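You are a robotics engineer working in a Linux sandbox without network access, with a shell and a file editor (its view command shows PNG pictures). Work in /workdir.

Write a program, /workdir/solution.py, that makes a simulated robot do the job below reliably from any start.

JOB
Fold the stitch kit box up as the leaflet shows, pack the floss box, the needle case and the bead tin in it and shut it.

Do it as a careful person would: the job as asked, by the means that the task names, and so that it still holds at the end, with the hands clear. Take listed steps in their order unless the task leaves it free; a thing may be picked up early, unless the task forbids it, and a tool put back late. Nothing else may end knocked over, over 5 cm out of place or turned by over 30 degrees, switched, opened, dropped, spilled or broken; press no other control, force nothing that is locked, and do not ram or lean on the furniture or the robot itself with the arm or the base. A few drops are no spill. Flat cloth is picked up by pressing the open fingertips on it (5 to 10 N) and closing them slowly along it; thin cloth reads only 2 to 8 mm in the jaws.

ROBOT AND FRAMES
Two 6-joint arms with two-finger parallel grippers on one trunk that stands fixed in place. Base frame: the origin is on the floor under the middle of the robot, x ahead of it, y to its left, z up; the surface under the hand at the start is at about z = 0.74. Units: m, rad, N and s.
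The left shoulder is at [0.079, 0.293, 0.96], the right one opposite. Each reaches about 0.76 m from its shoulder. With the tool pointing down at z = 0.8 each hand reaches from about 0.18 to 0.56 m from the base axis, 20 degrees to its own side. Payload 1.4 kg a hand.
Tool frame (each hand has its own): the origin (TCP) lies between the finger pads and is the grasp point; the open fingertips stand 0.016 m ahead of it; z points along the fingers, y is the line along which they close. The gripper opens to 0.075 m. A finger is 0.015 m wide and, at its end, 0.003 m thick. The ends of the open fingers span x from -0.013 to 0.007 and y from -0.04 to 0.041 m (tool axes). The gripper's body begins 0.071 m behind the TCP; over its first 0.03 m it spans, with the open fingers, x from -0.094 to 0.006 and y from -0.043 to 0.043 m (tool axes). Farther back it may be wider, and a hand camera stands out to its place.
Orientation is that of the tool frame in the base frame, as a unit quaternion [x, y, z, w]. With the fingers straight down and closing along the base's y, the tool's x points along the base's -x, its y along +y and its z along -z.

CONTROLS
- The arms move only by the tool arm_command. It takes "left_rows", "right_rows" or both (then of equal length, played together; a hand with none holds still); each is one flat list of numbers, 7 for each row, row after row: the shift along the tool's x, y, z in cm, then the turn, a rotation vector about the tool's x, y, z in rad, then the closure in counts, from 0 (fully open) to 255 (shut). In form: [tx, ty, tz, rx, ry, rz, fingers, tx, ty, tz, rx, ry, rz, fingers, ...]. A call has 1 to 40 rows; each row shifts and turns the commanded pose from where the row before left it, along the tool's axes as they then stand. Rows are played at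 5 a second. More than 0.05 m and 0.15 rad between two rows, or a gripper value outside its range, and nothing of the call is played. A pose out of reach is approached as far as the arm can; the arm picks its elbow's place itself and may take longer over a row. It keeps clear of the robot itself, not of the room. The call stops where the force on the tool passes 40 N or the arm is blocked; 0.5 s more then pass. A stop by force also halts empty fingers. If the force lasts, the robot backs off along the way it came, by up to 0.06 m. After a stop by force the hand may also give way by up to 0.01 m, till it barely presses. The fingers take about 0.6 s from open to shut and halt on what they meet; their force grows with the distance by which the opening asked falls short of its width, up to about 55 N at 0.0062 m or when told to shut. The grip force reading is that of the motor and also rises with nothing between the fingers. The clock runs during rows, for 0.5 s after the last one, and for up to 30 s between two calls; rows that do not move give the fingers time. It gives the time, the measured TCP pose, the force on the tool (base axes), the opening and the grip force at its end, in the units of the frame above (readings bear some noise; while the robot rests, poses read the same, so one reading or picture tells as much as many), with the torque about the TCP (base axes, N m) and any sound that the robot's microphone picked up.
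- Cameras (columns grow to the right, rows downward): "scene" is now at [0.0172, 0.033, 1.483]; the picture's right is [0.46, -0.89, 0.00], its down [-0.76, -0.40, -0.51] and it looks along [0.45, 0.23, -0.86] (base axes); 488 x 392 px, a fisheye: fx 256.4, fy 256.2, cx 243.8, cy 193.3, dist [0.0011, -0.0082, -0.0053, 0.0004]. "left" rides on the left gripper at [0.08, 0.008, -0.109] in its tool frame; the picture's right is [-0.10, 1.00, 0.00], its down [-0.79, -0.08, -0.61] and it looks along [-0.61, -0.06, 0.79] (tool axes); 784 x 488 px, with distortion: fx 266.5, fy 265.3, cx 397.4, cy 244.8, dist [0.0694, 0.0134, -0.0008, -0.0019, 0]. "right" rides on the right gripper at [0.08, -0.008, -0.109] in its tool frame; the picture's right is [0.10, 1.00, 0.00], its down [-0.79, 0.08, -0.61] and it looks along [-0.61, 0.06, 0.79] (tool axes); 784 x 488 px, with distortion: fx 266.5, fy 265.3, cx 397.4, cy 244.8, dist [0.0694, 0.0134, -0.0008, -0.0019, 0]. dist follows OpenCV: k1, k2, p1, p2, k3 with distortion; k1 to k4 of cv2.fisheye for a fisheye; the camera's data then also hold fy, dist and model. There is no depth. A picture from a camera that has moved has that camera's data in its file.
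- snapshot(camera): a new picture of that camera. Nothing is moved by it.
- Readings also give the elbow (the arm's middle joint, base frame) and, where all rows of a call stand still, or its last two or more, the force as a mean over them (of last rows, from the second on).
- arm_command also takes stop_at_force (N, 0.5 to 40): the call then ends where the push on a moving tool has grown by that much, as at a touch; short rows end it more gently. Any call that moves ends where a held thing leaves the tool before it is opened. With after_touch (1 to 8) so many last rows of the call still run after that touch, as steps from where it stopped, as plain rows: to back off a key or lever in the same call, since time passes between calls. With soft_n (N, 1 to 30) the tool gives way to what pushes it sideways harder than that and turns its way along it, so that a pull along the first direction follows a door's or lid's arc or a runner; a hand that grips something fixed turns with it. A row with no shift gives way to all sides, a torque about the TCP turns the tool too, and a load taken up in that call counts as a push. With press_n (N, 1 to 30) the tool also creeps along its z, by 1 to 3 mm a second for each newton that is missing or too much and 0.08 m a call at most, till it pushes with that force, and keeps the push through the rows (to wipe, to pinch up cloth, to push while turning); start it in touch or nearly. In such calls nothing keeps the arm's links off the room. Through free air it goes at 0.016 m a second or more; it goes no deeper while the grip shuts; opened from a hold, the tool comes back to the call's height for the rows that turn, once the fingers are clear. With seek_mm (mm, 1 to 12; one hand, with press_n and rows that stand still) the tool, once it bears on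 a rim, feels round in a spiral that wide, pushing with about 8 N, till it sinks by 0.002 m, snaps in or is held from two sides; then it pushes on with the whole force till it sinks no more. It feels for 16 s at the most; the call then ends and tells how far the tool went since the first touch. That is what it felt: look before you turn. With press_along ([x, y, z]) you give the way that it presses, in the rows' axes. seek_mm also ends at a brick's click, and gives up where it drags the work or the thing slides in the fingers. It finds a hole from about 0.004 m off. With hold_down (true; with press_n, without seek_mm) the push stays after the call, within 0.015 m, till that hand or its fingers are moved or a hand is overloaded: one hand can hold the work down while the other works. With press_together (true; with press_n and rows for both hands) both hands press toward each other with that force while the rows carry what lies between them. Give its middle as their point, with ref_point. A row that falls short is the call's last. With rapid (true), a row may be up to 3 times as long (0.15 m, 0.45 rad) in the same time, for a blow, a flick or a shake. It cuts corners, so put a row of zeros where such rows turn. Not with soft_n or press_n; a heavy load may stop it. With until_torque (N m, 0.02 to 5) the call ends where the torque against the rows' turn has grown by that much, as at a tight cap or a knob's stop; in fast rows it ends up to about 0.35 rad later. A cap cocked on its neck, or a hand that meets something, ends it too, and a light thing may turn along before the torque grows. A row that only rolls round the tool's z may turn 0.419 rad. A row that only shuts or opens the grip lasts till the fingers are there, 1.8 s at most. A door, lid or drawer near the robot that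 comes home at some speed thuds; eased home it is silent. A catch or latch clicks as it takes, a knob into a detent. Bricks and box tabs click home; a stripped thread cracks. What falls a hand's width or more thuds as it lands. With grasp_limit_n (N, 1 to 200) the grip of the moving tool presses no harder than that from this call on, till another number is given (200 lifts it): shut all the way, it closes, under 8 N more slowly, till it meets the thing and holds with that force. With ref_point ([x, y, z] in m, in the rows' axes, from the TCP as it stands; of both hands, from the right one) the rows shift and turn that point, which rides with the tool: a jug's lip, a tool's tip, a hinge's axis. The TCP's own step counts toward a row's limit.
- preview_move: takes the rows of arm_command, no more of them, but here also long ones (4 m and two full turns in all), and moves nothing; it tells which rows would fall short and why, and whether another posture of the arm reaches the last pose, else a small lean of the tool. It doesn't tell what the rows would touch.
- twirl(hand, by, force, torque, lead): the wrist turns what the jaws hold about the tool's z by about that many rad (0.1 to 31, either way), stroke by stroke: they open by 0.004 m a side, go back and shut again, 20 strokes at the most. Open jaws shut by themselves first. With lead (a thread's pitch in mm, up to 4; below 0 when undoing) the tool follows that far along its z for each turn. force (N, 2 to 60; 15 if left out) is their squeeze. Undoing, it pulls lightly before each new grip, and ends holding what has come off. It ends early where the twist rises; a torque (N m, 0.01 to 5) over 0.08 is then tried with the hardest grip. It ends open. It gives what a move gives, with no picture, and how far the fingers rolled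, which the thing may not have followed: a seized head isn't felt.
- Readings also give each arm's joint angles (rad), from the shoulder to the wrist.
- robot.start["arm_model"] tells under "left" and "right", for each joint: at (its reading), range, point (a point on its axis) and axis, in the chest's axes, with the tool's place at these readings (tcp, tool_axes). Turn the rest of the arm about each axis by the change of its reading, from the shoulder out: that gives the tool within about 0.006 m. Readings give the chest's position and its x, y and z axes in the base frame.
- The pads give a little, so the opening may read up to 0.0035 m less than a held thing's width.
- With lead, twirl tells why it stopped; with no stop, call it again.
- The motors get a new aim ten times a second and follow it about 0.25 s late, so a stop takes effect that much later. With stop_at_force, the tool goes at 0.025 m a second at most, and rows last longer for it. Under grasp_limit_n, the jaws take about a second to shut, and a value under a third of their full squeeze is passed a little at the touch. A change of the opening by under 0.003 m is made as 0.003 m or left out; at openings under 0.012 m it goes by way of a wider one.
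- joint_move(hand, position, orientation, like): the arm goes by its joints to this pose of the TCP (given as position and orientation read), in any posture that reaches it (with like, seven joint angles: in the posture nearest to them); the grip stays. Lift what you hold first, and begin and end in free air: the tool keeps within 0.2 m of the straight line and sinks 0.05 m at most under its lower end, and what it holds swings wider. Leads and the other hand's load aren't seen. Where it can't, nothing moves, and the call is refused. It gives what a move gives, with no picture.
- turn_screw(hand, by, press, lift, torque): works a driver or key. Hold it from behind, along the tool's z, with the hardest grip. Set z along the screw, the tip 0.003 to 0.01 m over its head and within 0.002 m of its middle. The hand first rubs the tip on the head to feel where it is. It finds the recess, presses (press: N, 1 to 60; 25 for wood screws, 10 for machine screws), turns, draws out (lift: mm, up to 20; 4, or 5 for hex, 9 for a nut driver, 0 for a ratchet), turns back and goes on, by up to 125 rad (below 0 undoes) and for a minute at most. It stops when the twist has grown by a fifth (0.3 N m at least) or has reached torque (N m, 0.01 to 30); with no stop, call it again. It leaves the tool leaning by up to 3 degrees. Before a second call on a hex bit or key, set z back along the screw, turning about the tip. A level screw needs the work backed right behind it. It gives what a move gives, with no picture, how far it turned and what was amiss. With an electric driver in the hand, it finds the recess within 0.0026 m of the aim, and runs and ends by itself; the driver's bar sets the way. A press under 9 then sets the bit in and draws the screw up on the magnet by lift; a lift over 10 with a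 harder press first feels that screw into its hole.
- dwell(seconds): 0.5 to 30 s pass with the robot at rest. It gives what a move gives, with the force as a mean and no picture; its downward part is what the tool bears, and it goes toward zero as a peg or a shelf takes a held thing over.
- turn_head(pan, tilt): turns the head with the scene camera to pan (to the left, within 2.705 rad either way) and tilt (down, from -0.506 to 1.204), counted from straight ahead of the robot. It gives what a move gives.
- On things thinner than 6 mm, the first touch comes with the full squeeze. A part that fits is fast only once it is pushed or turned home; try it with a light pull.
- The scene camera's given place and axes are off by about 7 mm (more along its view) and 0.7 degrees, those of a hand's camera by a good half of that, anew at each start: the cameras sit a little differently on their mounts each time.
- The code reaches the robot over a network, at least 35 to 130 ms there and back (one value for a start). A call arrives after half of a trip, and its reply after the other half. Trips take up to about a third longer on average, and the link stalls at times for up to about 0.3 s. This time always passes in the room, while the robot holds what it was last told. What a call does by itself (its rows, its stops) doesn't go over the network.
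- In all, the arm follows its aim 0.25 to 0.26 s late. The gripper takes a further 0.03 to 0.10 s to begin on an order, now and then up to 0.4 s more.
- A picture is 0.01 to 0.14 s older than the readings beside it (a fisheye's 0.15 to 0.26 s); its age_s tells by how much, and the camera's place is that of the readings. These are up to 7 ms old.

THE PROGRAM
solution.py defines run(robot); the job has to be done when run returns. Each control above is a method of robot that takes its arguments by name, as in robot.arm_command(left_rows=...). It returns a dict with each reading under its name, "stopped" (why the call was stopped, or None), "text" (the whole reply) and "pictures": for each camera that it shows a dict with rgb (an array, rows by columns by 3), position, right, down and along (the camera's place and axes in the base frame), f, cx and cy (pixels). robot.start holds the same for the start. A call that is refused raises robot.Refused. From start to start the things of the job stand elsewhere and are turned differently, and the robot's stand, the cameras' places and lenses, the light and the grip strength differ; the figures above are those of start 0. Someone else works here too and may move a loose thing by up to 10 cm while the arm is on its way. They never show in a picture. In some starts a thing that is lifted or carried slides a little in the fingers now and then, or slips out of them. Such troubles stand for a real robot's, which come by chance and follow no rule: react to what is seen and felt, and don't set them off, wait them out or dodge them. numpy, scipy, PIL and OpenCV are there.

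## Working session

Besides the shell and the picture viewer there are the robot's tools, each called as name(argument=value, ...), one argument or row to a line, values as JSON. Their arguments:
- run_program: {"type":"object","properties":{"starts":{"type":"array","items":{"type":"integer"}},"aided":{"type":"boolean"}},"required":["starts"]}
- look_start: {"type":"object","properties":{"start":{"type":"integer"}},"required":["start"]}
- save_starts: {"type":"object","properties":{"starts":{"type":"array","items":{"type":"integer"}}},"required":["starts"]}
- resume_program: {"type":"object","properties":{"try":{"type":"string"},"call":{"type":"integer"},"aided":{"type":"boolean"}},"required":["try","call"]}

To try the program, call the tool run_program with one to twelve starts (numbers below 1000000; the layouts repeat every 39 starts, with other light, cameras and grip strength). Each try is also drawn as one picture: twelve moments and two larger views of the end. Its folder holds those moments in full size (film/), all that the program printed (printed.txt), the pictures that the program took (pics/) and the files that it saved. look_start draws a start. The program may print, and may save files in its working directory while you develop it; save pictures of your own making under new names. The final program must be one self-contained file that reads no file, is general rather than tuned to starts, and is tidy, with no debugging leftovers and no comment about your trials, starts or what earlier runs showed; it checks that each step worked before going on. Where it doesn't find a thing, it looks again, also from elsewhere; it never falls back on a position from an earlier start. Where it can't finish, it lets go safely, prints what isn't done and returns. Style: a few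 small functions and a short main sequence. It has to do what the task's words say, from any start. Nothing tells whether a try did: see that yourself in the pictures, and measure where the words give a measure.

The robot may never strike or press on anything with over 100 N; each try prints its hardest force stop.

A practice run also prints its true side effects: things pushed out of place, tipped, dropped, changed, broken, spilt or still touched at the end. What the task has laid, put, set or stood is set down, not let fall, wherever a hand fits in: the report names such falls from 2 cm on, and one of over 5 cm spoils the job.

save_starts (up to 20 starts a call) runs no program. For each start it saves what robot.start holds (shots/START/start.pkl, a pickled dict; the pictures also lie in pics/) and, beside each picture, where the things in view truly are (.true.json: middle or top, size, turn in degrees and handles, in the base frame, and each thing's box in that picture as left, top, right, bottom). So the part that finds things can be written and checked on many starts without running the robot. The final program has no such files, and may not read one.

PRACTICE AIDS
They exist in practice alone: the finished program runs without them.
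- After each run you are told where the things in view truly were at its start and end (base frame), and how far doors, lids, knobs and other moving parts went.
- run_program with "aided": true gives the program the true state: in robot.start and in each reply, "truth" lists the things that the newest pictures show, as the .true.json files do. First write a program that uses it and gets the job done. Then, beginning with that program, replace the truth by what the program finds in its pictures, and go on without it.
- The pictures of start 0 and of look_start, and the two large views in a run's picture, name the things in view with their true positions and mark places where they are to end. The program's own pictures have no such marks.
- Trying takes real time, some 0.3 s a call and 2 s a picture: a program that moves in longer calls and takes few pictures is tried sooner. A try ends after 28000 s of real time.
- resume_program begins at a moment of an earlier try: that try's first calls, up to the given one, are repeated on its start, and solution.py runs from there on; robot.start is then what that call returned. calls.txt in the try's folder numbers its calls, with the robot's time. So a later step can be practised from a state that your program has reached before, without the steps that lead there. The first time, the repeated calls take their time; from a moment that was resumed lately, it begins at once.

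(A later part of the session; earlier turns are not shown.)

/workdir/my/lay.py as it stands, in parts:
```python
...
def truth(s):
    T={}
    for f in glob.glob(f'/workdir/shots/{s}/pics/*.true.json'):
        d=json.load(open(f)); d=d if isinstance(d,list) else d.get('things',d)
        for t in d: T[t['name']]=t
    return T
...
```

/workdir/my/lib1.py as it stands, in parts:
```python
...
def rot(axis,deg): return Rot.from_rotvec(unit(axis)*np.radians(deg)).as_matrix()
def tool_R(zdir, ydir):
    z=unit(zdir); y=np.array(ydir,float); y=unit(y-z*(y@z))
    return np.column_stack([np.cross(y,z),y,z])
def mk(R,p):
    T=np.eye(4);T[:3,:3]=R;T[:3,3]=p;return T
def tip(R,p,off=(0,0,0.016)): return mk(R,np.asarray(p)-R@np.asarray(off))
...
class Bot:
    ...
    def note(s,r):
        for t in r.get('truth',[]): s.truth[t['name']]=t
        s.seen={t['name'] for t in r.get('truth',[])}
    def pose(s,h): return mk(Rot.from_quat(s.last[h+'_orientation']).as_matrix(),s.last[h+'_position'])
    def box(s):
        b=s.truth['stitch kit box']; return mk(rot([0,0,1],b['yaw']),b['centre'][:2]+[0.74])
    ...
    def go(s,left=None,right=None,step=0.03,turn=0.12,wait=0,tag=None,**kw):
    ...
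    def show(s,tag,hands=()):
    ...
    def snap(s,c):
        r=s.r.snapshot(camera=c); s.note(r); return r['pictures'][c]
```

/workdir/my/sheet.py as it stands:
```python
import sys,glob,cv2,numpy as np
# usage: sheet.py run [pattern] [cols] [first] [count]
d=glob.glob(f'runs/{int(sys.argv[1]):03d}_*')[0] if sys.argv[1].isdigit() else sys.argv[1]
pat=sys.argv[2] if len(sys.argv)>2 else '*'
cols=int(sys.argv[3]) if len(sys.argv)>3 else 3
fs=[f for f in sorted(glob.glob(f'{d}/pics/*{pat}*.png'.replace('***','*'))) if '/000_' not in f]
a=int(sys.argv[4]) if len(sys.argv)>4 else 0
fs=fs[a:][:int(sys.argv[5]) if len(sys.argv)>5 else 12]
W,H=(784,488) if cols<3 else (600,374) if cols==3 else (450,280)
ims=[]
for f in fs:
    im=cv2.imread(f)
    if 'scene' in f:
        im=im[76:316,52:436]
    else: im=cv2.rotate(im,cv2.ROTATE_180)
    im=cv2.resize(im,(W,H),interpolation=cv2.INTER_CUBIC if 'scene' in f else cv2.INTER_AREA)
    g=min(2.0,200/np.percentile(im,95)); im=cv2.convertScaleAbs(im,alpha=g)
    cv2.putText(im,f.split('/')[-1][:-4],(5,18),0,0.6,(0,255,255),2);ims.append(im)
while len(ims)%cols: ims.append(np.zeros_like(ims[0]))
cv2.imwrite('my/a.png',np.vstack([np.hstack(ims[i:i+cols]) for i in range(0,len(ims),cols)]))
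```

```bash
cd /workdir; head -24 runs/017_start27/printed.txt | cut -c1-200; python3 my/sheet.py 17 left 2
```

```text
above      t=5 l:tip[467.8 198.2  61.1] e[ 2.7  1.  -1.1] F[-3.4  0.4  0.8] w75 r:tip[ 359.6 -102.   120.7] e[ 0.5  1.9 -0.7] F[4.8 1.4 0.6] w75 | box [454. 148.   1.] 4 t0
press      t=8 l:tip[451.3 197.8   1.7] e[ -0.7  -0.  -17.7] F[-3.3  0.3  7.9] w75 | box [454. 148.   1.] 4 t0
drag       t=9 l:tip[447.4 196.4   2.6] e[-31.1   1.3 -18.5] F[ 4.9 -0.3  8.2] w75 | box [453. 148.   1.] 4 t0
drag       t=10 l:tip[426.2 192.7   3.3] e[-44.1   4.9 -19.1] F[6.3 0.2 6.3] w75 | box [436. 145.   1.] 3 t0
drag       t=12 l:tip[412.7 191.2   3.1] e[-48.4   6.4 -18.9] F[ 7.6 -0.6  7.2] w75 | box [425. 144.   1.] 3 t0
drag       t=12 l:tip[405.1 191.3   3.1] e[-47.8   6.3 -18.9] F[ 5.8 -1.1  8.2] w75 | box [419. 144.   1.] 3 t0
up         t=16 l:tip[400.7 192.5  60.1] e[ 1.5 -0.8  2.8] F[-4.7  2.5 -1.5] w75 | box [417. 144.   1.] 4 t0
hold       t=23 r:tip[414.1 143.7  -1.2] e[ -6.3  -9.8 -23.2] F[-4.2 -3.4  4.5] w0 | box [422. 152.   1.] 4 t0
down       t=25 l:tip[299.5 127.2  -0.1] e[ -8.9  14.7 -11. ] F[-4.1  1.1 11.8] w50 | box [422. 152.   1.] 4 t0
in         t=27 l:tip[321.4 132.5  -5.8] e[11.2 12.5 -5.7] F[-14.6   1.   11.7] w49 | box [433. 151.   1.] 4 t0
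p-112,0    t=29 l:tip[322.3 147.6   5.9] e[10.  -1.9  4.5] F[-2.1  1.  -1. ] w50 | box [431. 152.   1.] 4 t0 LS2
       [-1.96, 0.05, -0.64] [-0.36, -0.15, -0.29]
p-108,15   t=30 l:tip[321.2 153.3  16.1] e[14.8 -7.   9.2] F[-2.6 -0.3 -3.9] w50 | box [430. 155.   2.] 2 t0 LS8
       [-2.33, 0.38, -3.95] [-0.07, -0.04, -0.05]
off        t=32 l:tip[293.9 144.4  20.5] e[ 0.9 -1.3 -0. ] F[ 1.4 -1.2  0.5] w50 | box [430. 155.   1.] 2 t0
wait       t=36 l:tip[293.7 144.4  20.5] e[ 1.1 -1.3 -0. ] F[ 1.9 -0.4 -1.1] w50 | box [430. 155.   1.] 2 t0
p-100,27   t=39 l:tip[342.7 148.9  36.4] e[ 2.1 -2.2  1.2] F[-0.5 -1.1 -1.3] w50 | box [430. 155.   1.] 2 t0
       [-0.43, -0.56, -2.04] [0.01, 0.01, 0.02]
off        t=41 l:tip[294.3 144.8  20.3] e[ 0.5 -1.7  0.3] F[ 3.5 -2.  -2.8] w50 | box [430. 155.   1.] 2 t0
wait       t=46 l:tip[293.9 144.9  20.2] e[ 0.9 -1.8  0.4] F[ 2.3 -0.4 -1.1] w50 | box [430. 155.   1.] 2 t0
p-85,33    t=49 l:tip[359.4 147.1  45.1] e[ 0.6  0.5 -1.5] F[-1.6  1.4  0.9] w50 | box [430. 155.   1.] 2 t0
       [-2.4, 1.13, 0.71] [0.0, -0.04, 0.04]
off        t=50 l:tip[295.1 144.2  20.9] e[-0.2 -1.1 -0.3] F[ 2.7 -1.8 -1.4] w50 | box [430. 155.   1.] 2 t0
wait       t=55 l:tip[294.  144.2  20.4] e[ 0.8 -1.1  0.2] F[ 0.8 -0.3  0.1] w50 | box [429. 155.   1.] 2 t0
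```

View /workdir/my/a.png

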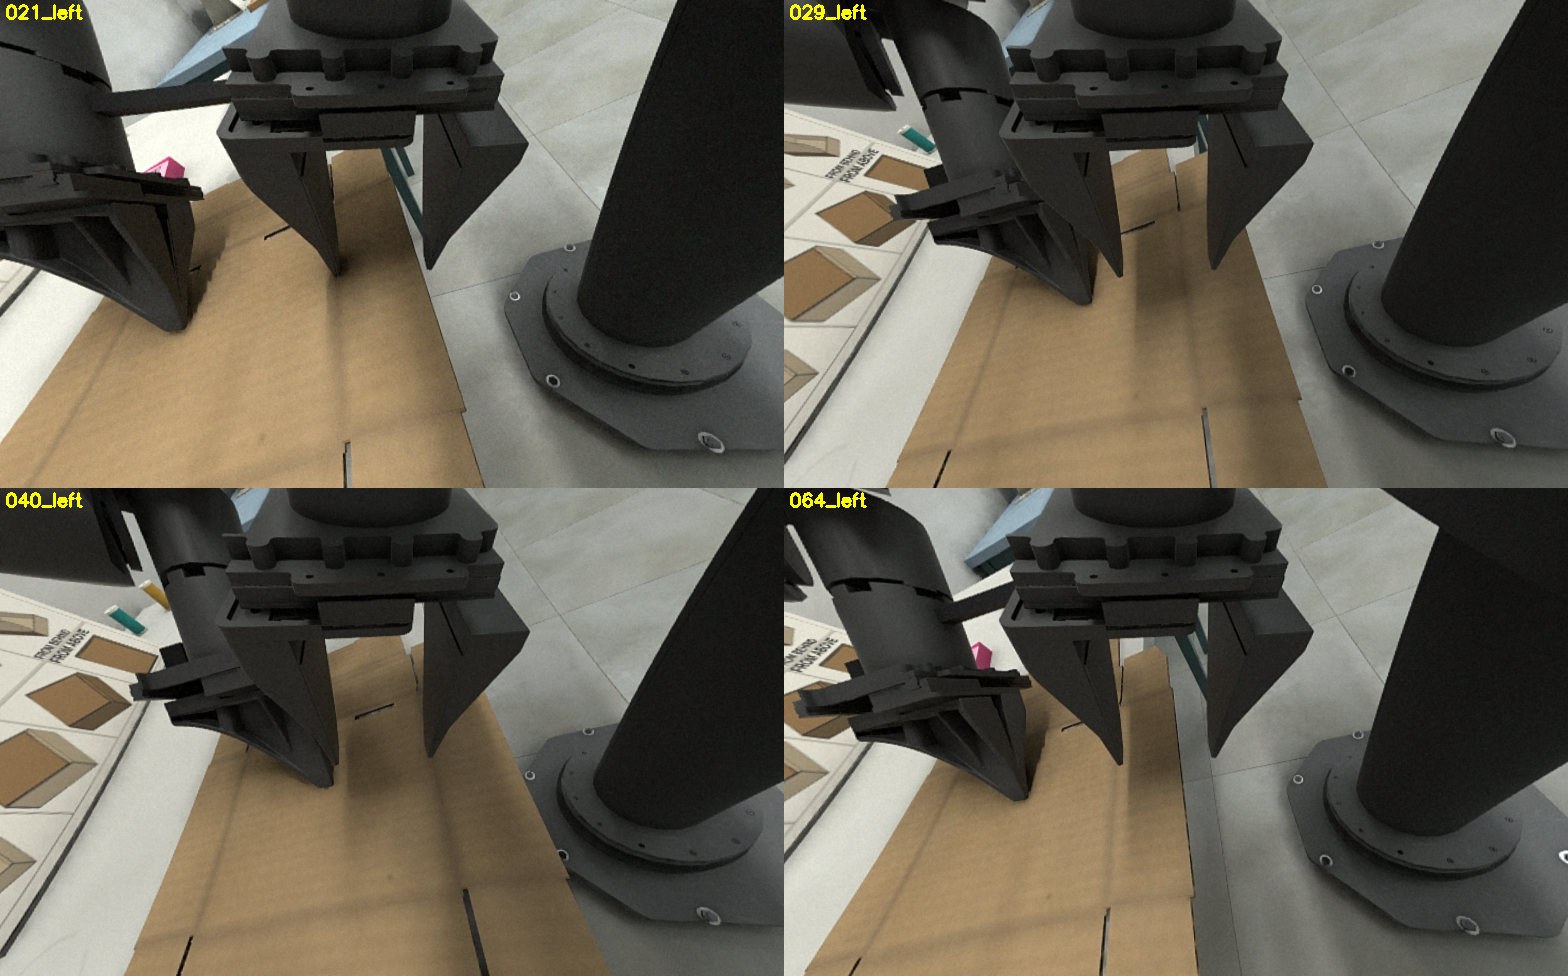

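```bash
cd /workdir; cat my/lib1.py > solution.py; cat >> solution.py <<'E'
def run(robot):
    b=Bot(robot); W=lambda u,v,z: (b.box()@[u/1000,v/1000,z/1000,1])[:3]
    D=tool_R([0,0,-1],[0,1,0])
    robot.turn_head(pan=0.2,tilt=1.15); b.snap('scene')
    b.go(left=(tip(D,W(20,50,60)),0),right=(tip(rot([1,0,0],40)@D,[0.36,-0.1,0.86]),0),tag='above')
    p=W(0,50,-16)
    b.go(left=tip(D,p+[0,0,0.03]));b.go(left=tip(D,p),step=0.01)
    for i in range(7):
        d=0.408-b.box()[0,3]
        if d>-0.004: break
        p=p+[d,0,0]; b.go(left=tip(rot([0,0,1],-4)@D,p),step=0.01)
    q=b.pose('left')[:3,3]; b.go(left=mk(D,q+[0,0,-0.005]),step=0.01);b.go(left=mk(D,q+[0,0,0.06]),tag='up')
    B=b.box(); V=lambda u,v,z: (B@[u/1000,v/1000,z/1000,1])[:3]
    R=B[:3,:3]@rot([0,1,0],-30)@rot([0,0,1],-90)@D
    o=(0,-0.0375,0.016)
    b.go(left=(tip(R,V(-150,20,30),o),0))
    H=tool_R([0,1,-1],[1,0,0])
    b.go(right=(tip(H,W(0,-35,40)),255));b.go(right=tip(H,W(0,-35,-35)),step=0.01,tag='hold')
    B=b.box()
    b.go(left=tip(R,V(-150,20,-25),o),step=0.01,tag='down')
    b.go(left=tip(R,V(-108,20,-25),o),step=0.01,tag='in');b.snap('left')
    F=lambda: print('      ',b.last.get('left_mean force'),b.last['left_wrist_torque'])
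    P=[(-106,-10),(-104,0),(-102,10),(-98,20),(-90,28),(-78,32),(-66,32),(-54,28),(-44,20),(-38,12)]
    for i,(u,z) in enumerate(P):
        b.go(left=tip(R,V(u,20,z),o),step=0.008,wait=3,tag=f'p{u},{z}');F()
        if i in(3,7):b.snap('left')
        if i>=5:
            b.go(left=tip(R,V(-135,20,12),o),step=0.02,tag='off')
            b.go(left=b.cmd['left'],wait=20,tag='wait')
            b.go(left=[tip(R,V(a,20,c),o) for a,c in P[2:i+1]],step=0.02)
    b.go(left=tip(R,V(-135,20,12),o),step=0.02,tag='off')
    for i in range(3):
        r=robot.dwell(seconds=30);b.last=r;b.note(r);b.show('dwell')
    b.snap('left')
E
```

```text
(no output)
```

run_program(
  starts=[27],
  aided=true,
)

```text
start 27: the program ran to its end; ended at 177 s after 49 calls; force stops 0; side effects: none; picture: runs/018_start27/film.png
truly, at the start (base frame, m): stitch kit box middle [0.454, 0.148, 0.741], turned 4.0 degrees; floss box middle [0.59, -0.075, 0.75], turned 110.0 degrees; stitch kit box inside top [0.454, 0.15, 0.743], turned 4.0 degrees; needle case middle [0.372, -0.095, 0.748], turned -96.0 degrees; bead tin middle [0.465, -0.136, 0.749], turned 172.0 degrees; stitch kit box left back ear middle [0.336, 0.235, 0.741], turned to 0.0 degrees (shut 90.0, open 0.0); stitch kit box left side middle [0.343, 0.14, 0.741], turned to -0.0 degrees (shut 90.0, open 0.0); stitch kit box back wall middle [0.446, 0.244, 0.741], turned to -0.0 degrees (shut 90.0, open 0.0); stitch kit box left lid wing middle [0.339, 0.329, 0.741], turned to 0.0 degrees (shut 90.0, open 0.0); stitch kit box left front ear middle [0.351, 0.043, 0.741], turned to -0.0 degrees (shut 90.0, open 0.0); stitch kit box lid middle [0.439, 0.334, 0.741], turned to -0.0 degrees (shut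 90.0, open 0.0); stitch kit box front wall middle [0.461, 0.053, 0.741], turned to -0.0 degrees (shut 90.0, open 0.0); stitch kit box wall top middle [0.463, 0.026, 0.741], turned to -0.0 degrees (shut 90.0, open 0.0); stitch kit box right back ear middle [0.556, 0.252, 0.741], turned to 0.0 degrees (shut 90.0, open 0.0); stitch kit box right side middle [0.564, 0.157, 0.741], turned to 0.0 degrees (shut 90.0, open 0.0); stitch kit box inner wall middle [0.465, -0.001, 0.741], turned to 0.0 degrees (shut 90.0, open 0.0)
truly, at the end (base frame, m): stitch kit box middle [0.437, 0.146, 0.742], turned 5.0 degrees; floss box middle [0.59, -0.075, 0.75], turned 110.0 degrees; stitch kit box inside top [0.437, 0.148, 0.743], turned 5.0 degrees; needle case middle [0.372, -0.095, 0.748], turned -96.0 degrees; bead tin middle [0.465, -0.136, 0.749], turned 172.0 degrees; stitch kit box left side middle [0.327, 0.136, 0.742], turned to 0.3 degrees (shut 90.0, open 0.0); stitch kit box front wall middle [0.446, 0.051, 0.742], turned to 0.0 degrees (shut 90.0, open 0.0); stitch kit box left back ear middle [0.318, 0.231, 0.742], turned to 0.1 degrees (shut 90.0, open 0.0); stitch kit box wall top middle [0.448, 0.024, 0.742], turned to 0.0 degrees (shut 90.0, open 0.0); stitch kit box left front ear middle [0.336, 0.039, 0.742], turned to -0.0 degrees (shut 90.0, open 0.0); stitch kit box inner wall middle [0.45, -0.003, 0.742], turned to -0.0 degrees (shut 90.0, open 0.0); stitch kit box back wall middle [0.428, 0.242, 0.742], turned to -0.0 degrees (shut 90.0, open 0.0); stitch kit box right front ear middle [0.556, 0.059, 0.742], turned to 0.1 degrees (shut 90.0, open 0.0); stitch kit box left lid wing middle [0.32, 0.326, 0.742], turned to 0.1 degrees (shut 90.0, open 0.0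); stitch kit box right side middle [0.547, 0.156, 0.742], turned to 0.1 degrees (shut 90.0, open 0.0); stitch kit box lid middle [0.42, 0.332, 0.741], turned to 0.0 degrees (shut 90.0, open 0.0)
truly, parts that move: stitch kit box left back ear turns from 90 (shut) to 0 (open) degrees: 0 at the start, 0 to 0.1 on the way, 0.1 at the end; stitch kit box left side turns from 90 (shut) to 0 (open) degrees: -0 at the start, -0.1 to 0.3 on the way, 0.3 at the end; stitch kit box back wall turns from 90 (shut) to 0 (open) degrees: -0 at the start, -0.1 to -0 on the way, -0 at the end; stitch kit box left lid wing turns from 90 (shut) to 0 (open) degrees: 0 at the start, 0 to 0.1 on the way, 0.1 at the end; stitch kit box left front ear turns from 90 (shut) to 0 (open) degrees: -0 at the start, -0 to -0 on the way, -0 at the end; stitch kit box lid turns from 90 (shut) to 0 (open) degrees: -0 at the start, -0 to 0.1 on the way, 0 at the end; stitch kit box front wall turns from 90 (shut) to 0 (open) degrees: -0 at the start, -0 to -0 on the way, 0 at the end; stitch kit box wall top turns from 90 (shut) to 0 (open) degrees: -0 at the start, -0 to -0 on the way, 0 at the end
8 161.   52.1] e[ 2.4 -0.4 -1.3] F[-2.1  0.7  0.6] w75 | box [437. 146.   2.] 5 t0
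       [-2.41, 1.27, 0.86] [-0.01, -0.05, 0.01]
off        t=48 l:tip[302.2 157.8  29.8] e[ 1.  -2.   0.9] F[ 1.5 -0.4  1.7] w75 | box [437. 146.   2.] 5 t0
wait       t=53 l:tip[302.2 157.8  29.8] e[ 1.1 -2.   0.9] F[ 1.3 -0.7 -0.6] w75 | box [437. 146.   2.] 5 t0
   >> left hand out of reach, approached as far as the arm can: row 2 (row 2: the arm would meet the other arm; short by 0.003 m and 0.0 rad)
p-54,28    t=56 l:tip[380.5 161.6  49.8] e[0. 0. 0.] F[-4.2  2.4  1.4] w75 | box [437. 146.   2.] 5 t0
       None [0.01, -0.02, 0.07]
off        t=58 l:tip[304.8 156.   27.9] e[-1.6 -0.2  2.8] F[ 2.2  0.5 -1.1] w75 | box [437. 146.   2.] 5 t0
wait       t=62 l:tip[304.4 155.6  27.8] e[-1.2  0.2  2.9] F[ 1.1 -0.9 -0.7] w75 | box [437. 146.   2.] 5 t0
   >> left hand out of reach, approached as far as the arm can: row 7 (row 7: the arm would meet the other arm; short by 0.007 m and 0.0 rad)
   >> left hand out of reach, approached as far as the arm can: row 1 (row 1: the arm would meet the other arm; short by 0.007 m and 0.0 rad)
p-44,20    t=65 l:tip[376.5 162.   48.2] e[0. 0. 0.] F[-1.4  0.3  0.6] w75 | box [437. 146.   2.] 5 t0
       None [0.03, -0.02, 0.03]
off        t=67 l:tip[305.2 154.2  29.8] e[-1.9  1.6  0.9] F[0.7 1.7 1.4] w75 | box [437. 146.   2.] 5 t0
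wait       t=72 l:tip[304.9 154.1  29.8] e[-1.6  1.7  0.9] F[ 1.6 -0.5 -1.1] w75 | box [437. 146.   2.] 5 t0
   >> left hand out of reach, approached as far as the arm can: row 7 (row 7: the arm would meet the other arm; short by 0.007 m and 0.0 rad)
   >> left hand out of reach, approached as far as the arm can: row 1 (row 1: the arm would meet the other arm; short by 0.007 m and 0.0 rad)
p-38,12    t=74 l:tip[376.9 160.6  49.5] e[0. 0. 0.] F[-1.9  0.9  0.5] w75 | box [437. 146.   2.] 5 t0
       None [0.03, 0.01, 0.03]
off        t=76 l:tip[305.5 156.7  28.1] e[-2.3 -0.9  2.6] F[ 2.6 -2.4 -2.1] w75 | box [437. 146.   2.] 5 t0
wait       t=81 l:tip[305.3 156.8  27.9] e[-2.1 -1.   2.8] F[ 1.7 -0.6 -1.2] w75 | box [437. 146.   2.] 5 t0
   >> left hand out of reach, approached as far as the arm can: row 7 (row 7: the arm would meet the other arm; short by 0.011 m and 0.0 rad)
off        t=84 l:tip[304.9 157.6  27.9] e[-1.7 -1.8  2.8] F[ 0.1  1.4 -0.2] w75 | box [437. 146.   2.] 5 t0
dwell      t=115 | box [437. 146.   2.] 5 t0
dwell      t=146 | box [437. 146.   2.] 5 t0
dwell      t=176 | box [437. 146.   2.] 5 t0
```

```bash
cd /workdir; head -22 runs/018_start27/printed.txt | cut -c1-200; python3 my/sheet.py 18 left 2
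```

```text
above      t=5 l:tip[467.6 199.   61.1] e[ 2.9  0.2 -1.1] F[-4.7  0.7  0.8] w75 r:tip[ 360.4 -101.7  121.9] e[-0.3  1.6 -1.9] F[-1.9  0.5  1.8] w75 | box [454. 148.   1.] 4 t0
up         t=16 l:tip[390.4 192.2  60.4] e[ 0.8 -1.7  2.3] F[-0.5  1.  -2.5] w75 | box [407. 143.   1.] 4 t0
   >> right hand out of reach, approached as far as the arm can: row 13 (row 13: joint 6 at its end (1 is at the shoulder); short by 0.015 m and 0.105 rad)
   >> right hand out of reach, approached as far as the arm can: row 1 (row 1: joint 6 at its end (1 is at the shoulder); short by 0.007 m and 0.017 rad)
hold       t=23 r:tip[402.   76.5  48.4] e[0. 0. 0.] F[0.7 0.  2.7] w0 | box [407. 143.   1.] 4 t0
down       t=25 l:tip[287.4 154.2  -5.3] e[ 0.9  0.4 -1. ] F[-0.6  0.4  3.7] w75 | box [407. 143.   1.] 4 t0
in         t=27 l:tip[326.9 159.7  -5.5] e[ 3.3 -2.1 -0.8] F[-1.5 -0.1  2. ] w75 | box [415. 145.   2.] 4 t0
p-106,-10  t=29 l:tip[328.8 159.9   6.8] e[ 3.4 -2.1  1.9] F[-0.5  0.2 -1.6] w75 | box [424. 146.   3.] 4 t0
       [-0.77, 0.01, -3.02] [-0.01, -0.03, 0.04]
p-104,0    t=30 l:tip[331.3 159.   16.7] e[ 2.9 -1.1  2. ] F[-0.6  0.4 -1.6] w75 | box [433. 146.   2.] 5 t0
       [-0.82, 0.09, -2.2] [0.03, -0.06, 0.04]
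p-102,10   t=32 l:tip[334.2 158.1  28. ] e[ 2.  -0.1  0.7] F[ 0.8 -1.3 -1.1] w75 | box [437. 146.   2.] 5 t0
       [0.26, -0.96, -2.49] [-0.03, 0.0, 0.01]
p-98,20    t=34 l:tip[338.4 159.8  37. ] e[ 1.8 -1.5  1.7] F[-0.2 -0.4 -1. ] w75 | box [437. 146.   2.] 5 t0
       [-0.6, -0.44, -2.03] [-0.01, 0.0, 0.03]
p-90,28    t=35 l:tip[345.6 159.9  45. ] e[ 2.5 -1.   1.7] F[-1.   0.3 -1.2] w75 | box [437. 146.   2.] 5 t0
       [-0.27, -0.28, -1.62] [-0.04, -0.08, 0.02]
p-78,32    t=37 l:tip[359.1 160.4  51.6] e[ 1.1 -0.7 -0.9] F[-1.2  0.5  1. ] w75 | box [437. 146.   2.] 5 t0
       [-1.59, 0.73, -0.38] [-0.04, -0.01, 0.04]
off        t=38 l:tip[303.3 157.7  30.3] e[-0.1 -2.   0.4] F[1.1 0.8 0.4] w75 | box [437. 146.   2.] 5 t0
wait       t=43 l:tip[303.2 157.7  30.2] e[-0.  -2.   0.4] F[ 0.9 -0.9 -0.3] w75 | box [437. 146.   2.] 5 t0
p-66,32    t=47 l:tip[369.8 161.   52.1] e[ 2.4 -0.4 -1.3] F[-2.1  0.7  0.6] w75 | box [437. 146.   2.] 5 t0
```

```bash
cd /workdir; cat > my/t5.py <<'E'
import sys; sys.path.insert(0,'my')
from lib1 import *; from kin import ARM
D=tool_R([0,0,-1],[0,1,0])
B=mk(rot([0,0,1],4),[0.407,0.143,0.74]);V=lambda u,v,z: (B@[u/1000,v/1000,z/1000,1])[:3]
def chk(h,T): q,e,m=ARM[h].ik(T); print(h,q.round(2),round(e,4),round(m,2))
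np.set_printoptions(precision=2)
print(ARM['left'].lim)
R=B[:3,:3]@rot([0,1,0],-30)@rot([0,0,1],90)@D
print(R)
for u,z in((-150,-25),(-108,-25),(-78,32),(-38,12)): chk('right',tip(R,V(u,-35,z),(0,0.0375,0.016)))
for y in([1,0,0],[-1,0,0],[0,1,0]):
    H=tool_R([-0.2,-0.7,-1],y);chk('left',tip(H,V(0,45,0)))
E
python3 my/t5.py
```

```text
[[-2.58  3.02]
 [-1.54  2.06]
 [ 0.03  3.05]
 [-1.54  1.54]
 [ 0.03  3.11]
 [-2.06  2.06]]
[[ 0.07 -0.86  0.5 ]
 [-1.   -0.06  0.03]
 [-0.   -0.5  -0.87]]
right [ 1.26  0.97  1.46  0.51  2.05 -0.43] 0.0 1.03
right [ 1.18  1.02  1.36  0.51  2.04 -0.52] 0.0 1.02
right [ 1.13  0.95  1.24  0.68  2.02 -0.58] 0.0 0.86
right [ 1.06  1.07  1.09  0.67  2.   -0.65] 0.0 0.87
left [ 0.12  0.74  1.81  0.71  0.95 -1.54] 0.0 0.52
left [-0.07  0.9   1.77  0.72  0.99  1.37] 0.0 0.69
left [0.02 0.96 1.55 0.82 0.97 0.03] 0.0 0.71
```

```bash
cd /workdir; cat my/lib1.py > solution.py; cat >> solution.py <<'E'
def run(robot):
    b=Bot(robot); W=lambda u,v,z: (b.box()@[u/1000,v/1000,z/1000,1])[:3]
    D=tool_R([0,0,-1],[0,1,0])
    robot.turn_head(pan=0.2,tilt=1.15); b.snap('scene')
    b.go(left=(tip(D,W(20,50,60)),0),tag='above')
    p=W(0,50,-16)
    b.go(left=tip(D,p+[0,0,0.03]));b.go(left=tip(D,p),step=0.01)
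    for i in range(7):
        d=0.408-b.box()[0,3]
        if d>-0.004: break
        p=p+[d,0,0]; b.go(left=tip(rot([0,0,1],-4)@D,p),step=0.01)
    q=b.pose('left')[:3,3]; b.go(left=mk(D,q+[0,0,-0.005]),step=0.01);b.go(left=mk(D,q+[0,0,0.06]),tag='up')
    B=b.box(); V=lambda u,v,z: (B@[u/1000,v/1000,z/1000,1])[:3]
    H=tool_R([-0.2,-1,-1],[-1,0,0])
    b.go(left=(tip(H,W(0,50,40)),255));b.go(left=tip(H,W(0,50,-35)),step=0.01,tag='hold')
    B=b.box()
    R=B[:3,:3]@rot([0,1,0],-30)@rot([0,0,1],90)@D
    o=(0,0.0375,0.016)
    b.go(right=(tip(R,V(-150,-40,30),o),0))
    b.go(right=tip(R,V(-150,-40,-25),o),step=0.01,tag='down')
    b.go(right=tip(R,V(-106,-40,-25),o),step=0.01,tag='in');b.snap('right')
    F=lambda: print('      ',b.last.get('right_mean force'),b.last['right_wrist_torque'])
    P=[(-104,-10),(-102,0),(-100,10),(-96,20),(-88,28),(-76,32),(-64,32),(-52,28),(-42,20),(-36,12)]
    for i,(u,z) in enumerate(P):
        b.go(right=tip(R,V(u,-40,z),o),step=0.008,wait=3,tag=f'p{u},{z}');F()
        if i in(3,7):b.snap('right')
        if i>=5:
            b.go(right=tip(R,V(-135,-40,12),o),step=0.02,tag='off')
            b.go(right=b.cmd['right'],wait=20,tag='wait')
            b.go(right=[tip(R,V(a,-40,c),o) for a,c in P[2:i+1]],step=0.02)
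    b.go(right=tip(R,V(-135,-40,12),o),step=0.02,tag='off')
    for i in range(2):
        r=robot.dwell(seconds=30);b.last=r;b.note(r);b.show('dwell')
    b.snap('right')
E
```

```text
(no output)
```

run_program(
  starts=[27],
  aided=true,
)

```text
start 27: the program ran to its end; ended at 150 s after 47 calls; force stops 0; side effects: hw box lid is still touched; picture: runs/019_start27/film.png
truly, at the start (base frame, m): stitch kit box middle [0.454, 0.148, 0.741], turned 4.0 degrees; floss box middle [0.59, -0.075, 0.75], turned 110.0 degrees; stitch kit box inside top [0.454, 0.15, 0.743], turned 4.0 degrees; needle case middle [0.372, -0.095, 0.748], turned -96.0 degrees; bead tin middle [0.465, -0.136, 0.749], turned 172.0 degrees; stitch kit box left back ear middle [0.336, 0.235, 0.741], turned to 0.0 degrees (shut 90.0, open 0.0); stitch kit box left side middle [0.343, 0.14, 0.741], turned to -0.0 degrees (shut 90.0, open 0.0); stitch kit box back wall middle [0.446, 0.244, 0.741], turned to -0.0 degrees (shut 90.0, open 0.0); stitch kit box left lid wing middle [0.339, 0.329, 0.741], turned to 0.0 degrees (shut 90.0, open 0.0); stitch kit box left front ear middle [0.351, 0.043, 0.741], turned to -0.0 degrees (shut 90.0, open 0.0); stitch kit box lid middle [0.439, 0.334, 0.741], turned to -0.0 degrees (shut 90.0, open 0.0); stitch kit box front wall middle [0.461, 0.053, 0.741], turned to -0.0 degrees (shut 90.0, open 0.0); stitch kit box wall top middle [0.463, 0.026, 0.741], turned to -0.0 degrees (shut 90.0, open 0.0); stitch kit box right back ear middle [0.556, 0.252, 0.741], turned to 0.0 degrees (shut 90.0, open 0.0); stitch kit box right side middle [0.564, 0.157, 0.741], turned to 0.0 degrees (shut 90.0, open 0.0); stitch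 kit box inner wall middle [0.465, -0.001, 0.741], turned to 0.0 degrees (shut 90.0, open 0.0)
truly, at the end (base frame, m): stitch kit box middle [0.42, 0.14, 0.742], turned 6.0 degrees; floss box middle [0.59, -0.075, 0.75], turned 110.0 degrees; stitch kit box inside top [0.419, 0.142, 0.743], turned 6.0 degrees; needle case middle [0.372, -0.095, 0.748], turned -96.0 degrees; bead tin middle [0.465, -0.136, 0.749], turned 172.0 degrees; stitch kit box left side middle [0.309, 0.129, 0.742], turned to 1.0 degrees (shut 90.0, open 0.0); stitch kit box back wall middle [0.41, 0.235, 0.741], turned to -0.1 degrees (shut 90.0, open 0.0); stitch kit box left front ear middle [0.319, 0.032, 0.742], turned to -0.1 degrees (shut 90.0, open 0.0); stitch kit box right back ear middle [0.52, 0.246, 0.742], turned to 1.1 degrees (shut 90.0, open 0.0); stitch kit box right side middle [0.53, 0.151, 0.742], turned to 0.1 degrees (shut 90.0, open 0.0); stitch kit box left back ear middle [0.3, 0.224, 0.742], turned to 0.1 degrees (shut 90.0, open 0.0); stitch kit box lid middle [0.402, 0.326, 0.741], turned to 0.1 degrees (shut 90.0, open 0.0); stitch kit box front wall middle [0.429, 0.045, 0.742], turned to 0.0 degrees (shut 90.0, open 0.0); stitch kit box right lid wing middle [0.501, 0.338, 0.742], turned to 0.5 degrees (shut 90.0, open 0.0); stitch kit box wall top middle [0.432, 0.018, 0.742], turned to -0.0 degrees (shut 90.0, open 0.0); stitch kit box left lid wing middle [0.302, 0.319, 0.741], turned to 0.0 degrees (shut 90.0, open 0.0)
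truly, parts that move: stitch kit box left back ear turns from 90 (shut) to 0 (open) degrees: 0 at the start, 0 to 0.1 on the way, 0.1 at the end; stitch kit box left side turns from 90 (shut) to 0 (open) degrees: -0 at the start, -0 to 8 on the way, 1 at the end; stitch kit box back wall turns from 90 (shut) to 0 (open) degrees: -0 at the start, -0.1 to 5 on the way, -0.1 at the end; stitch kit box left lid wing turns from 90 (shut) to 0 (open) degrees: 0 at the start, 0 to 0 on the way, 0 at the end; stitch kit box left front ear turns from 90 (shut) to 0 (open) degrees: -0 at the start, -0.1 to -0 on the way, -0.1 at the end; stitch kit box lid turns from 90 (shut) to 0 (open) degrees: -0 at the start, -0 to 13.8 on the way, 0.1 at the end; stitch kit box front wall turns from 90 (shut) to 0 (open) degrees: -0 at the start, -0.1 to -0 on the way, 0 at the end; stitch kit box wall top turns from 90 (shut) to 0 (open) degrees: -0 at the start, -0.1 to -0 on the way, -0 at the end
.1 -2.1] w75 | box [409. 146.  26.] 4 t13 LS4 RBE4 BW3 LID10
       [-2.3, 0.7, -2.94] [0.1, -0.08, 0.01]
p-88,28    t=36 r:tip[336.  102.4  31.1] e[18.9 -2.2 15.2] F[-3.9 -0.1 -3.1] w75 | box [411. 147.  32.] 4 t16 LS5 RBE5 BW4 LID12
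       [-3.63, -0.32, -2.89] [0.03, -0.1, 0.05]
p-76,32    t=38 r:tip[344.3  98.8  37.6] e[22.3  1.9 12.6] F[-4.  -2.9 -1.7] w75 | box [418. 146.  36.] 6 t19 LS8 RBE6 BW5 LID14
       [-5.47, -4.33, -1.62] [0.11, -0.05, 0.11]
off        t=39 r:tip[308.3  97.4  28.9] e[0.3 0.3 1.8] F[0.1 2.8 0.3] w75 | box [419. 141.   2.] 6 t0 LS1 RBE1
wait       t=44 r:tip[307.9  97.5  28.8] e[0.7 0.2 1.9] F[0.4 1.5 0.2] w75 | box [419. 141.   2.] 6 t0 LS1 RBE1
p-64,32    t=47 r:tip[377.6 103.   53.7] e[ 2.1 -1.5 -2.9] F[-1.9 -2.6 -0.1] w75 | box [419. 141.   2.] 6 t0 LS1 RBE1
       [-2.45, -4.92, 0.52] [0.02, -0.06, -0.02]
off        t=49 r:tip[307.2  97.2  29.3] e[1.4 0.5 1.4] F[ 0.9  4.  -1.3] w75 | box [419. 141.   2.] 6 t0 LS1 RBE1
wait       t=54 r:tip[306.5  97.3  29. ] e[2.2 0.4 1.7] F[ 1.2  2.7 -1.2] w75 | box [419. 141.   2.] 6 t0 LS1 RBE1
p-52,28    t=57 r:tip[389.8 102.1  49.5] e[ 1.9  0.  -2.7] F[-2.  -3.4 -0.2] w75 | box [419. 141.   2.] 6 t0 LS1 RBE1
       [-2.89, -5.69, 0.39] [0.05, -0.02, -0.03]
off        t=59 r:tip[308.6  95.9  29. ] e[0.  1.8 1.7] F[ 2.9  7.4 -2.2] w75 | box [419. 141.   2.] 6 t0 LS1 RBE1
wait       t=64 r:tip[308.9  95.4  28.2] e[-0.3  2.3  2.5] F[ 0.9  2.3 -1.1] w75 | box [419. 141.   2.] 6 t0 LS1 RBE1
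p-42,20    t=68 r:tip[400.2 102.5  40.5] e[ 1.5  0.  -1.7] F[-0.9 -2.3  0.1] w75 | box [419. 141.   2.] 6 t0 LS1 RBE1
       [-2.22, -3.74, 0.94] [-0.04, -0.07, 0.0]
off        t=69 r:tip[307.8  96.5  27.5] e[0.8 1.2 3.2] F[ 2.4  4.7 -1.7] w75 | box [419. 141.   2.] 6 t0 LS1 RBE1
wait       t=74 r:tip[306.9  97.   27.3] e[1.7 0.7 3.4] F[0.3 2.6 0.2] w75 | box [419. 140.   2.] 6 t0 LS1 RBE1
p-36,12    t=78 r:tip[405.1 102.1  33.4] e[ 2.5  0.8 -2.6] F[-1.4 -2.9  0.3] w75 | box [419. 140.   2.] 6 t0 LS1 RBE1
       [-2.6, -4.14, 0.56] [-0.03, 0.01, -0.05]
off        t=80 r:tip[308.6  99.   28.5] e[ 0.  -1.3  2.2] F[ 1.6  4.4 -1.8] w75 | box [419. 140.   2.] 6 t0 LS1 RBE1
wait       t=85 r:tip[307.9  99.1  28.3] e[ 0.7 -1.3  2.4] F[ 1.5  2.9 -0.3] w75 | box [419. 140.   2.] 6 t0 LS1 RBE1
off        t=89 r:tip[306.5  96.3  29.2] e[2.1 1.4 1.5] F[ 2.6  8.  -3.1] w75 | box [419. 140.   2.] 6 t0 LS1 RBE1
dwell      t=119 | box [419. 140.   2.] 6 t0 LS1 RBE1
dwell      t=150 | box [420. 140.   2.] 6 t0 LS1 RBE1
```

```bash
cd /workdir; head -22 runs/019_start27/printed.txt | cut -c1-200; python3 my/sheet.py 19 right 2
```

```text
above      t=4 l:tip[470.4 196.7  62.8] e[ 0.2  2.6 -2.8] F[-8.   1.4  0.8] w75 | box [454. 148.   1.] 4 t0
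up         t=13 l:tip[392.5 192.9  59.6] e[ 2.2 -2.3  3.3] F[-1.4  0.2 -1.9] w75 | box [409. 143.   1.] 4 t0
hold       t=19 l:tip[411.7 191.1  26.9] e[ -6.3   1.  -61. ] F[-5.5  4.5 29.2] w0 | box [409. 143.   2.] 3 t0
down       t=26 r:tip[293.2  98.   -1.5] e[ 0.5 -0.9 -4.8] F[-0.3  1.4  0.6] w75 | box [409. 143.   2.] 3 t0
in         t=28 r:tip[333.3 100.2  -4. ] e[ 4.3 -0.9 -2.3] F[-2.4 -3.4  0.8] w75 | box [409. 143.   2.] 3 t0
p-104,-10  t=29 r:tip[333.3  99.3   0.5] e[ 6.3 -0.   8.2] F[-1.1  1.  -1.7] w75 | box [409. 143.   4.] 4 t1 LS1 LID1
       [-0.68, 0.54, -2.39] [0.04, -0.09, -0.04]
p-102,0    t=31 r:tip[333.6  99.6   9.6] e[ 7.9 -0.2  9. ] F[-0.6 -0.2 -1.9] w75 | box [409. 144.  12.] 4 t6 LS2 RBE1 BW1 LID4
       [-1.27, 0.02, -2.4] [0.06, -0.12, 0.02]
p-100,10   t=33 r:tip[333.8 100.1  18.5] e[ 9.6 -0.6 10.1] F[-1.7  0.7 -2.1] w75 | box [409. 144.  20.] 4 t10 LS3 RBE3 BW2 LID8
       [-0.88, 0.51, -2.61] [0.04, -0.07, 0.01]
p-96,20    t=34 r:tip[334.2 101.4  25.7] e[13.  -1.6 12.8] F[-2.6  0.1 -2.1] w75 | box [409. 146.  26.] 4 t13 LS4 RBE4 BW3 LID10
       [-2.3, 0.7, -2.94] [0.1, -0.08, 0.01]
p-88,28    t=36 r:tip[336.  102.4  31.1] e[18.9 -2.2 15.2] F[-3.9 -0.1 -3.1] w75 | box [411. 147.  32.] 4 t16 LS5 RBE5 BW4 LID12
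       [-3.63, -0.32, -2.89] [0.03, -0.1, 0.05]
p-76,32    t=38 r:tip[344.3  98.8  37.6] e[22.3  1.9 12.6] F[-4.  -2.9 -1.7] w75 | box [418. 146.  36.] 6 t19 LS8 RBE6 BW5 LID14
       [-5.47, -4.33, -1.62] [0.11, -0.05, 0.11]
off        t=39 r:tip[308.3  97.4  28.9] e[0.3 0.3 1.8] F[0.1 2.8 0.3] w75 | box [419. 141.   2.] 6 t0 LS1 RBE1
wait       t=44 r:tip[307.9  97.5  28.8] e[0.7 0.2 1.9] F[0.4 1.5 0.2] w75 | box [419. 141.   2.] 6 t0 LS1 RBE1
p-64,32    t=47 r:tip[377.6 103.   53.7] e[ 2.1 -1.5 -2.9] F[-1.9 -2.6 -0.1] w75 | box [419. 141.   2.] 6 t0 LS1 RBE1
       [-2.45, -4.92, 0.52] [0.02, -0.06, -0.02]
off        t=49 r:tip[307.2  97.2  29.3] e[1.4 0.5 1.4] F[ 0.9  4.  -1.3] w75 | box [419. 141.   2.] 6 t0 LS1 RBE1
```

```bash
cd /workdir; python3 - <<'E'
s=open('solution.py').read()
s=s.replace("H=tool_R([-0.2,-1,-1],[-1,0,0])","H=tool_R([-0.2,-1,-1],[0,1,0])").replace("W(0,50,40)),255));b.go(left=tip(H,W(0,50,-35))","W(-10,50,40)),255));b.go(left=tip(H,W(-10,50,-35))")
s=s.replace("P=[(-104,-10),(-102,0),(-100,10),(-96,20),(-88,28),(-76,32),(-64,32),(-52,28),(-42,20),(-36,12)]","P=[(-104,-10),(-100,0),(-96,10),(-90,20),(-80,30),(-68,36),(-56,36),(-44,34),(-34,26),(-26,16)]").replace("if i>=5:","if b.truth['stitch kit box left side']['now']>45:")
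open('solution.py','w').write(s)
E
```

```text
(no output)
```

run_program(
  starts=[27],
  aided=true,
)

```text
start 27: the program ran to its end; ended at 142 s after 45 calls; force stops 0; side effects: hw box is still touched; picture: runs/020_start27/film.png
truly, at the start (base frame, m): stitch kit box middle [0.454, 0.148, 0.741], turned 4.0 degrees; floss box middle [0.59, -0.075, 0.75], turned 110.0 degrees; stitch kit box inside top [0.454, 0.15, 0.743], turned 4.0 degrees; needle case middle [0.372, -0.095, 0.748], turned -96.0 degrees; bead tin middle [0.465, -0.136, 0.749], turned 172.0 degrees; stitch kit box left back ear middle [0.336, 0.235, 0.741], turned to 0.0 degrees (shut 90.0, open 0.0); stitch kit box left side middle [0.343, 0.14, 0.741], turned to -0.0 degrees (shut 90.0, open 0.0); stitch kit box back wall middle [0.446, 0.244, 0.741], turned to -0.0 degrees (shut 90.0, open 0.0); stitch kit box left lid wing middle [0.339, 0.329, 0.741], turned to 0.0 degrees (shut 90.0, open 0.0); stitch kit box left front ear middle [0.351, 0.043, 0.741], turned to -0.0 degrees (shut 90.0, open 0.0); stitch kit box lid middle [0.439, 0.334, 0.741], turned to -0.0 degrees (shut 90.0, open 0.0); stitch kit box front wall middle [0.461, 0.053, 0.741], turned to -0.0 degrees (shut 90.0, open 0.0); stitch kit box wall top middle [0.463, 0.026, 0.741], turned to -0.0 degrees (shut 90.0, open 0.0); stitch kit box right back ear middle [0.556, 0.252, 0.741], turned to 0.0 degrees (shut 90.0, open 0.0); stitch kit box right side middle [0.564, 0.157, 0.741], turned to 0.0 degrees (shut 90.0, open 0.0); stitch kit box inner wall middle [0.465, -0.001, 0.741], turned to 0.0 degrees (shut 90.0, open 0.0)
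truly, at the end (base frame, m): stitch kit box middle [0.433, 0.138, 0.741], turned 14.0 degrees; floss box middle [0.59, -0.075, 0.75], turned 110.0 degrees; stitch kit box inside top [0.432, 0.14, 0.743], turned 14.0 degrees; needle case middle [0.372, -0.095, 0.748], turned -96.0 degrees; bead tin middle [0.465, -0.136, 0.749], turned 172.0 degrees; stitch kit box back wall middle [0.41, 0.231, 0.742], turned to 0.1 degrees (shut 90.0, open 0.0); stitch kit box left side middle [0.33, 0.113, 0.756], turned to 37.6 degrees (shut 90.0, open 0.0); stitch kit box left front ear middle [0.353, 0.018, 0.756], turned to -0.0 degrees (shut 90.0, open 0.0); stitch kit box left back ear middle [0.308, 0.206, 0.756], turned to 0.1 degrees (shut 90.0, open 0.0); stitch kit box right back ear middle [0.518, 0.256, 0.742], turned to 1.2 degrees (shut 90.0, open 0.0); stitch kit box lid middle [0.389, 0.319, 0.742], turned to -0.1 degrees (shut 90.0, open 0.0); stitch kit box right side middle [0.54, 0.164, 0.742], turned to 0.1 degrees (shut 90.0, open 0.0); stitch kit box front wall middle [0.455, 0.045, 0.742], turned to 0.2 degrees (shut 90.0, open 0.0); stitch kit box left lid wing middle [0.291, 0.298, 0.742], turned to 0.0 degrees (shut 90.0, open 0.0); stitch kit box right lid wing middle [0.485, 0.345, 0.742], turned to 0.0 degrees (shut 90.0, open 0.0); stitch kit box wall top middle [0.462, 0.018, 0.742], turned to -0.0 degrees (shut 90.0, open 0.0)
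truly, parts that move: stitch kit box left back ear turns from 90 (shut) to 0 (open) degrees: 0 at the start, 0 to 0.1 on the way, 0.1 at the end; stitch kit box left side turns from 90 (shut) to 0 (open) degrees: -0 at the start, -0.1 to 70.1 on the way, 37.6 at the end; stitch kit box back wall turns from 90 (shut) to 0 (open) degrees: -0 at the start, -0 to 2.2 on the way, 0.1 at the end; stitch kit box left lid wing turns from 90 (shut) to 0 (open) degrees: 0 at the start, 0 to 0 on the way, 0 at the end; stitch kit box left front ear turns from 90 (shut) to 0 (open) degrees: -0 at the start, -0 to -0 on the way, -0 at the end; stitch kit box lid turns from 90 (shut) to 0 (open) degrees: -0 at the start, -0.1 to -0 on the way, -0.1 at the end; stitch kit box front wall turns from 90 (shut) to 0 (open) degrees: -0 at the start, -0 to 0.2 on the way, 0.2 at the end; stitch kit box wall top turns from 90 (shut) to 0 (open) degrees: -0 at the start, -0 to -0 on the way, -0 at the end
32 r:tip[334.6  88.1  10. ] e[12.2  9.  18.4] F[-2.1 -1.1 -3.1] w75 | box [411. 140.   1.] 6 t0 LS10
       [-2.2, -1.13, -3.94] [0.09, -0.08, 0.03]
p-90,20    t=34 r:tip[336.8  85.   16.5] e[15.8 12.4 21.8] F[-2.5 -0.5 -4.6] w75 | box [413. 138.   2.] 7 t1 LS13 RBE1 BW1
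       [-1.95, -0.08, -4.55] [-0.03, -0.16, 0.07]
p-80,30    t=35 r:tip[341.5  82.5  22.7] e[20.8 15.3 25.5] F[-1.9 -1.9 -4.2] w75 | box [416. 138.   4.] 8 t2 LS19 RBE2 BW2
       [-4.01, -3.78, -3.91] [0.01, -0.09, 0.09]
p-68,36    t=37 r:tip[350.6  81.1  31.1] e[23.6 17.5 23. ] F[-4.5 -3.7 -2.9] w75 | box [419. 138.   2.] 9 t0 LS34 RBE1
       [-5.29, -6.03, -2.78] [-0.06, 0.01, 0.1]
p-56,36    t=39 r:tip[360.1  82.7  40.5] e[25.9 16.7 13.6] F[-5.6 -5.6 -1. ] w75 | box [420. 138.   1.] 9 t0 LS50 RBE1
       [-7.05, -7.96, 0.06] [-0.01, 0.11, 0.16]
off        t=40 r:tip[308.5  95.   27.5] e[ 0.  -0.1  3.2] F[ 1.5  4.8 -1. ] w75 | box [420. 138.   1.] 9 t0 LS23 RBE1
wait       t=45 r:tip[307.9  95.1  27.3] e[ 0.5 -0.2  3.4] F[0.9 1.7 0. ] w75 | box [420. 138.   1.] 9 t0 LS23 RBE1
p-44,34    t=49 r:tip[368.5  99.3  46.8] e[29.6  1.8  5.3] F[-5.6 -1.6  2.7] w75 | box [425. 137.   1.] 11 t0 LS60 RBE1
       [-7.2, -3.89, 2.18] [0.09, 0.21, 0.13]
off        t=50 r:tip[309.2  93.   26.8] e[-0.8  1.9  3.9] F[ 2.1  6.9 -2.1] w75 | box [425. 137.   1.] 11 t0 LS29 RBE1
wait       t=55 r:tip[308.6  93.1  26.5] e[-0.2  1.8  4.2] F[ 0.7  3.  -0.2] w75 | box [425. 137.   1.] 11 t0 LS29 RBE1
p-34,26    t=59 r:tip[382.6 100.2  38.4] e[25.5  1.6  5.7] F[-6.2 -3.4  1.1] w75 | box [428. 138.   1.] 12 t0 LS70 RBE1
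       [-6.92, -4.07, 2.03] [0.0, 0.21, 0.07]
off        t=61 r:tip[308.   93.3  26.3] e[0.4 1.6 4.4] F[ 2.3  6.2 -1.5] w75 | box [428. 138.   1.] 12 t0 LS35 RBE1
wait       t=66 r:tip[307.9  93.2  26.1] e[0.5 1.7 4.6] F[ 1.1  0.9 -0.5] w75 | box [428. 138.   1.] 12 t0 LS35 RBE1
p-26,16    t=70 r:tip[388.6 101.8  26.9] e[27.5  0.6  7.2] F[-6.5 -3.4  0.9] w75 | box [430. 138.   1.] 13 t0 LS69 RBE1
       [-8.1, -5.86, 2.07] [0.0, 0.15, 0.13]
off        t=71 r:tip[308.2  94.7  28.6] e[0.2 0.3 2.1] F[ 1.8  6.3 -1.4] w75 | box [430. 138.   1.] 13 t0 LS37 RBE1
wait       t=76 r:tip[307.8  94.6  28.3] e[0.7 0.3 2.4] F[ 0.9  3.  -1. ] w75 | box [430. 138.   1.] 13 t0 LS37 RBE1
off        t=80 r:tip[308.4  96.5  28.1] e[ 0.  -1.5  2.6] F[ 1.8  3.9 -0.9] w75 | box [433. 138.   1.] 14 t0 LS38 RBE1
dwell      t=111 | box [433. 138.   1.] 14 t0 LS38 RBE1
dwell      t=142 | box [433. 138.   1.] 14 t0 LS38 RBE1
```

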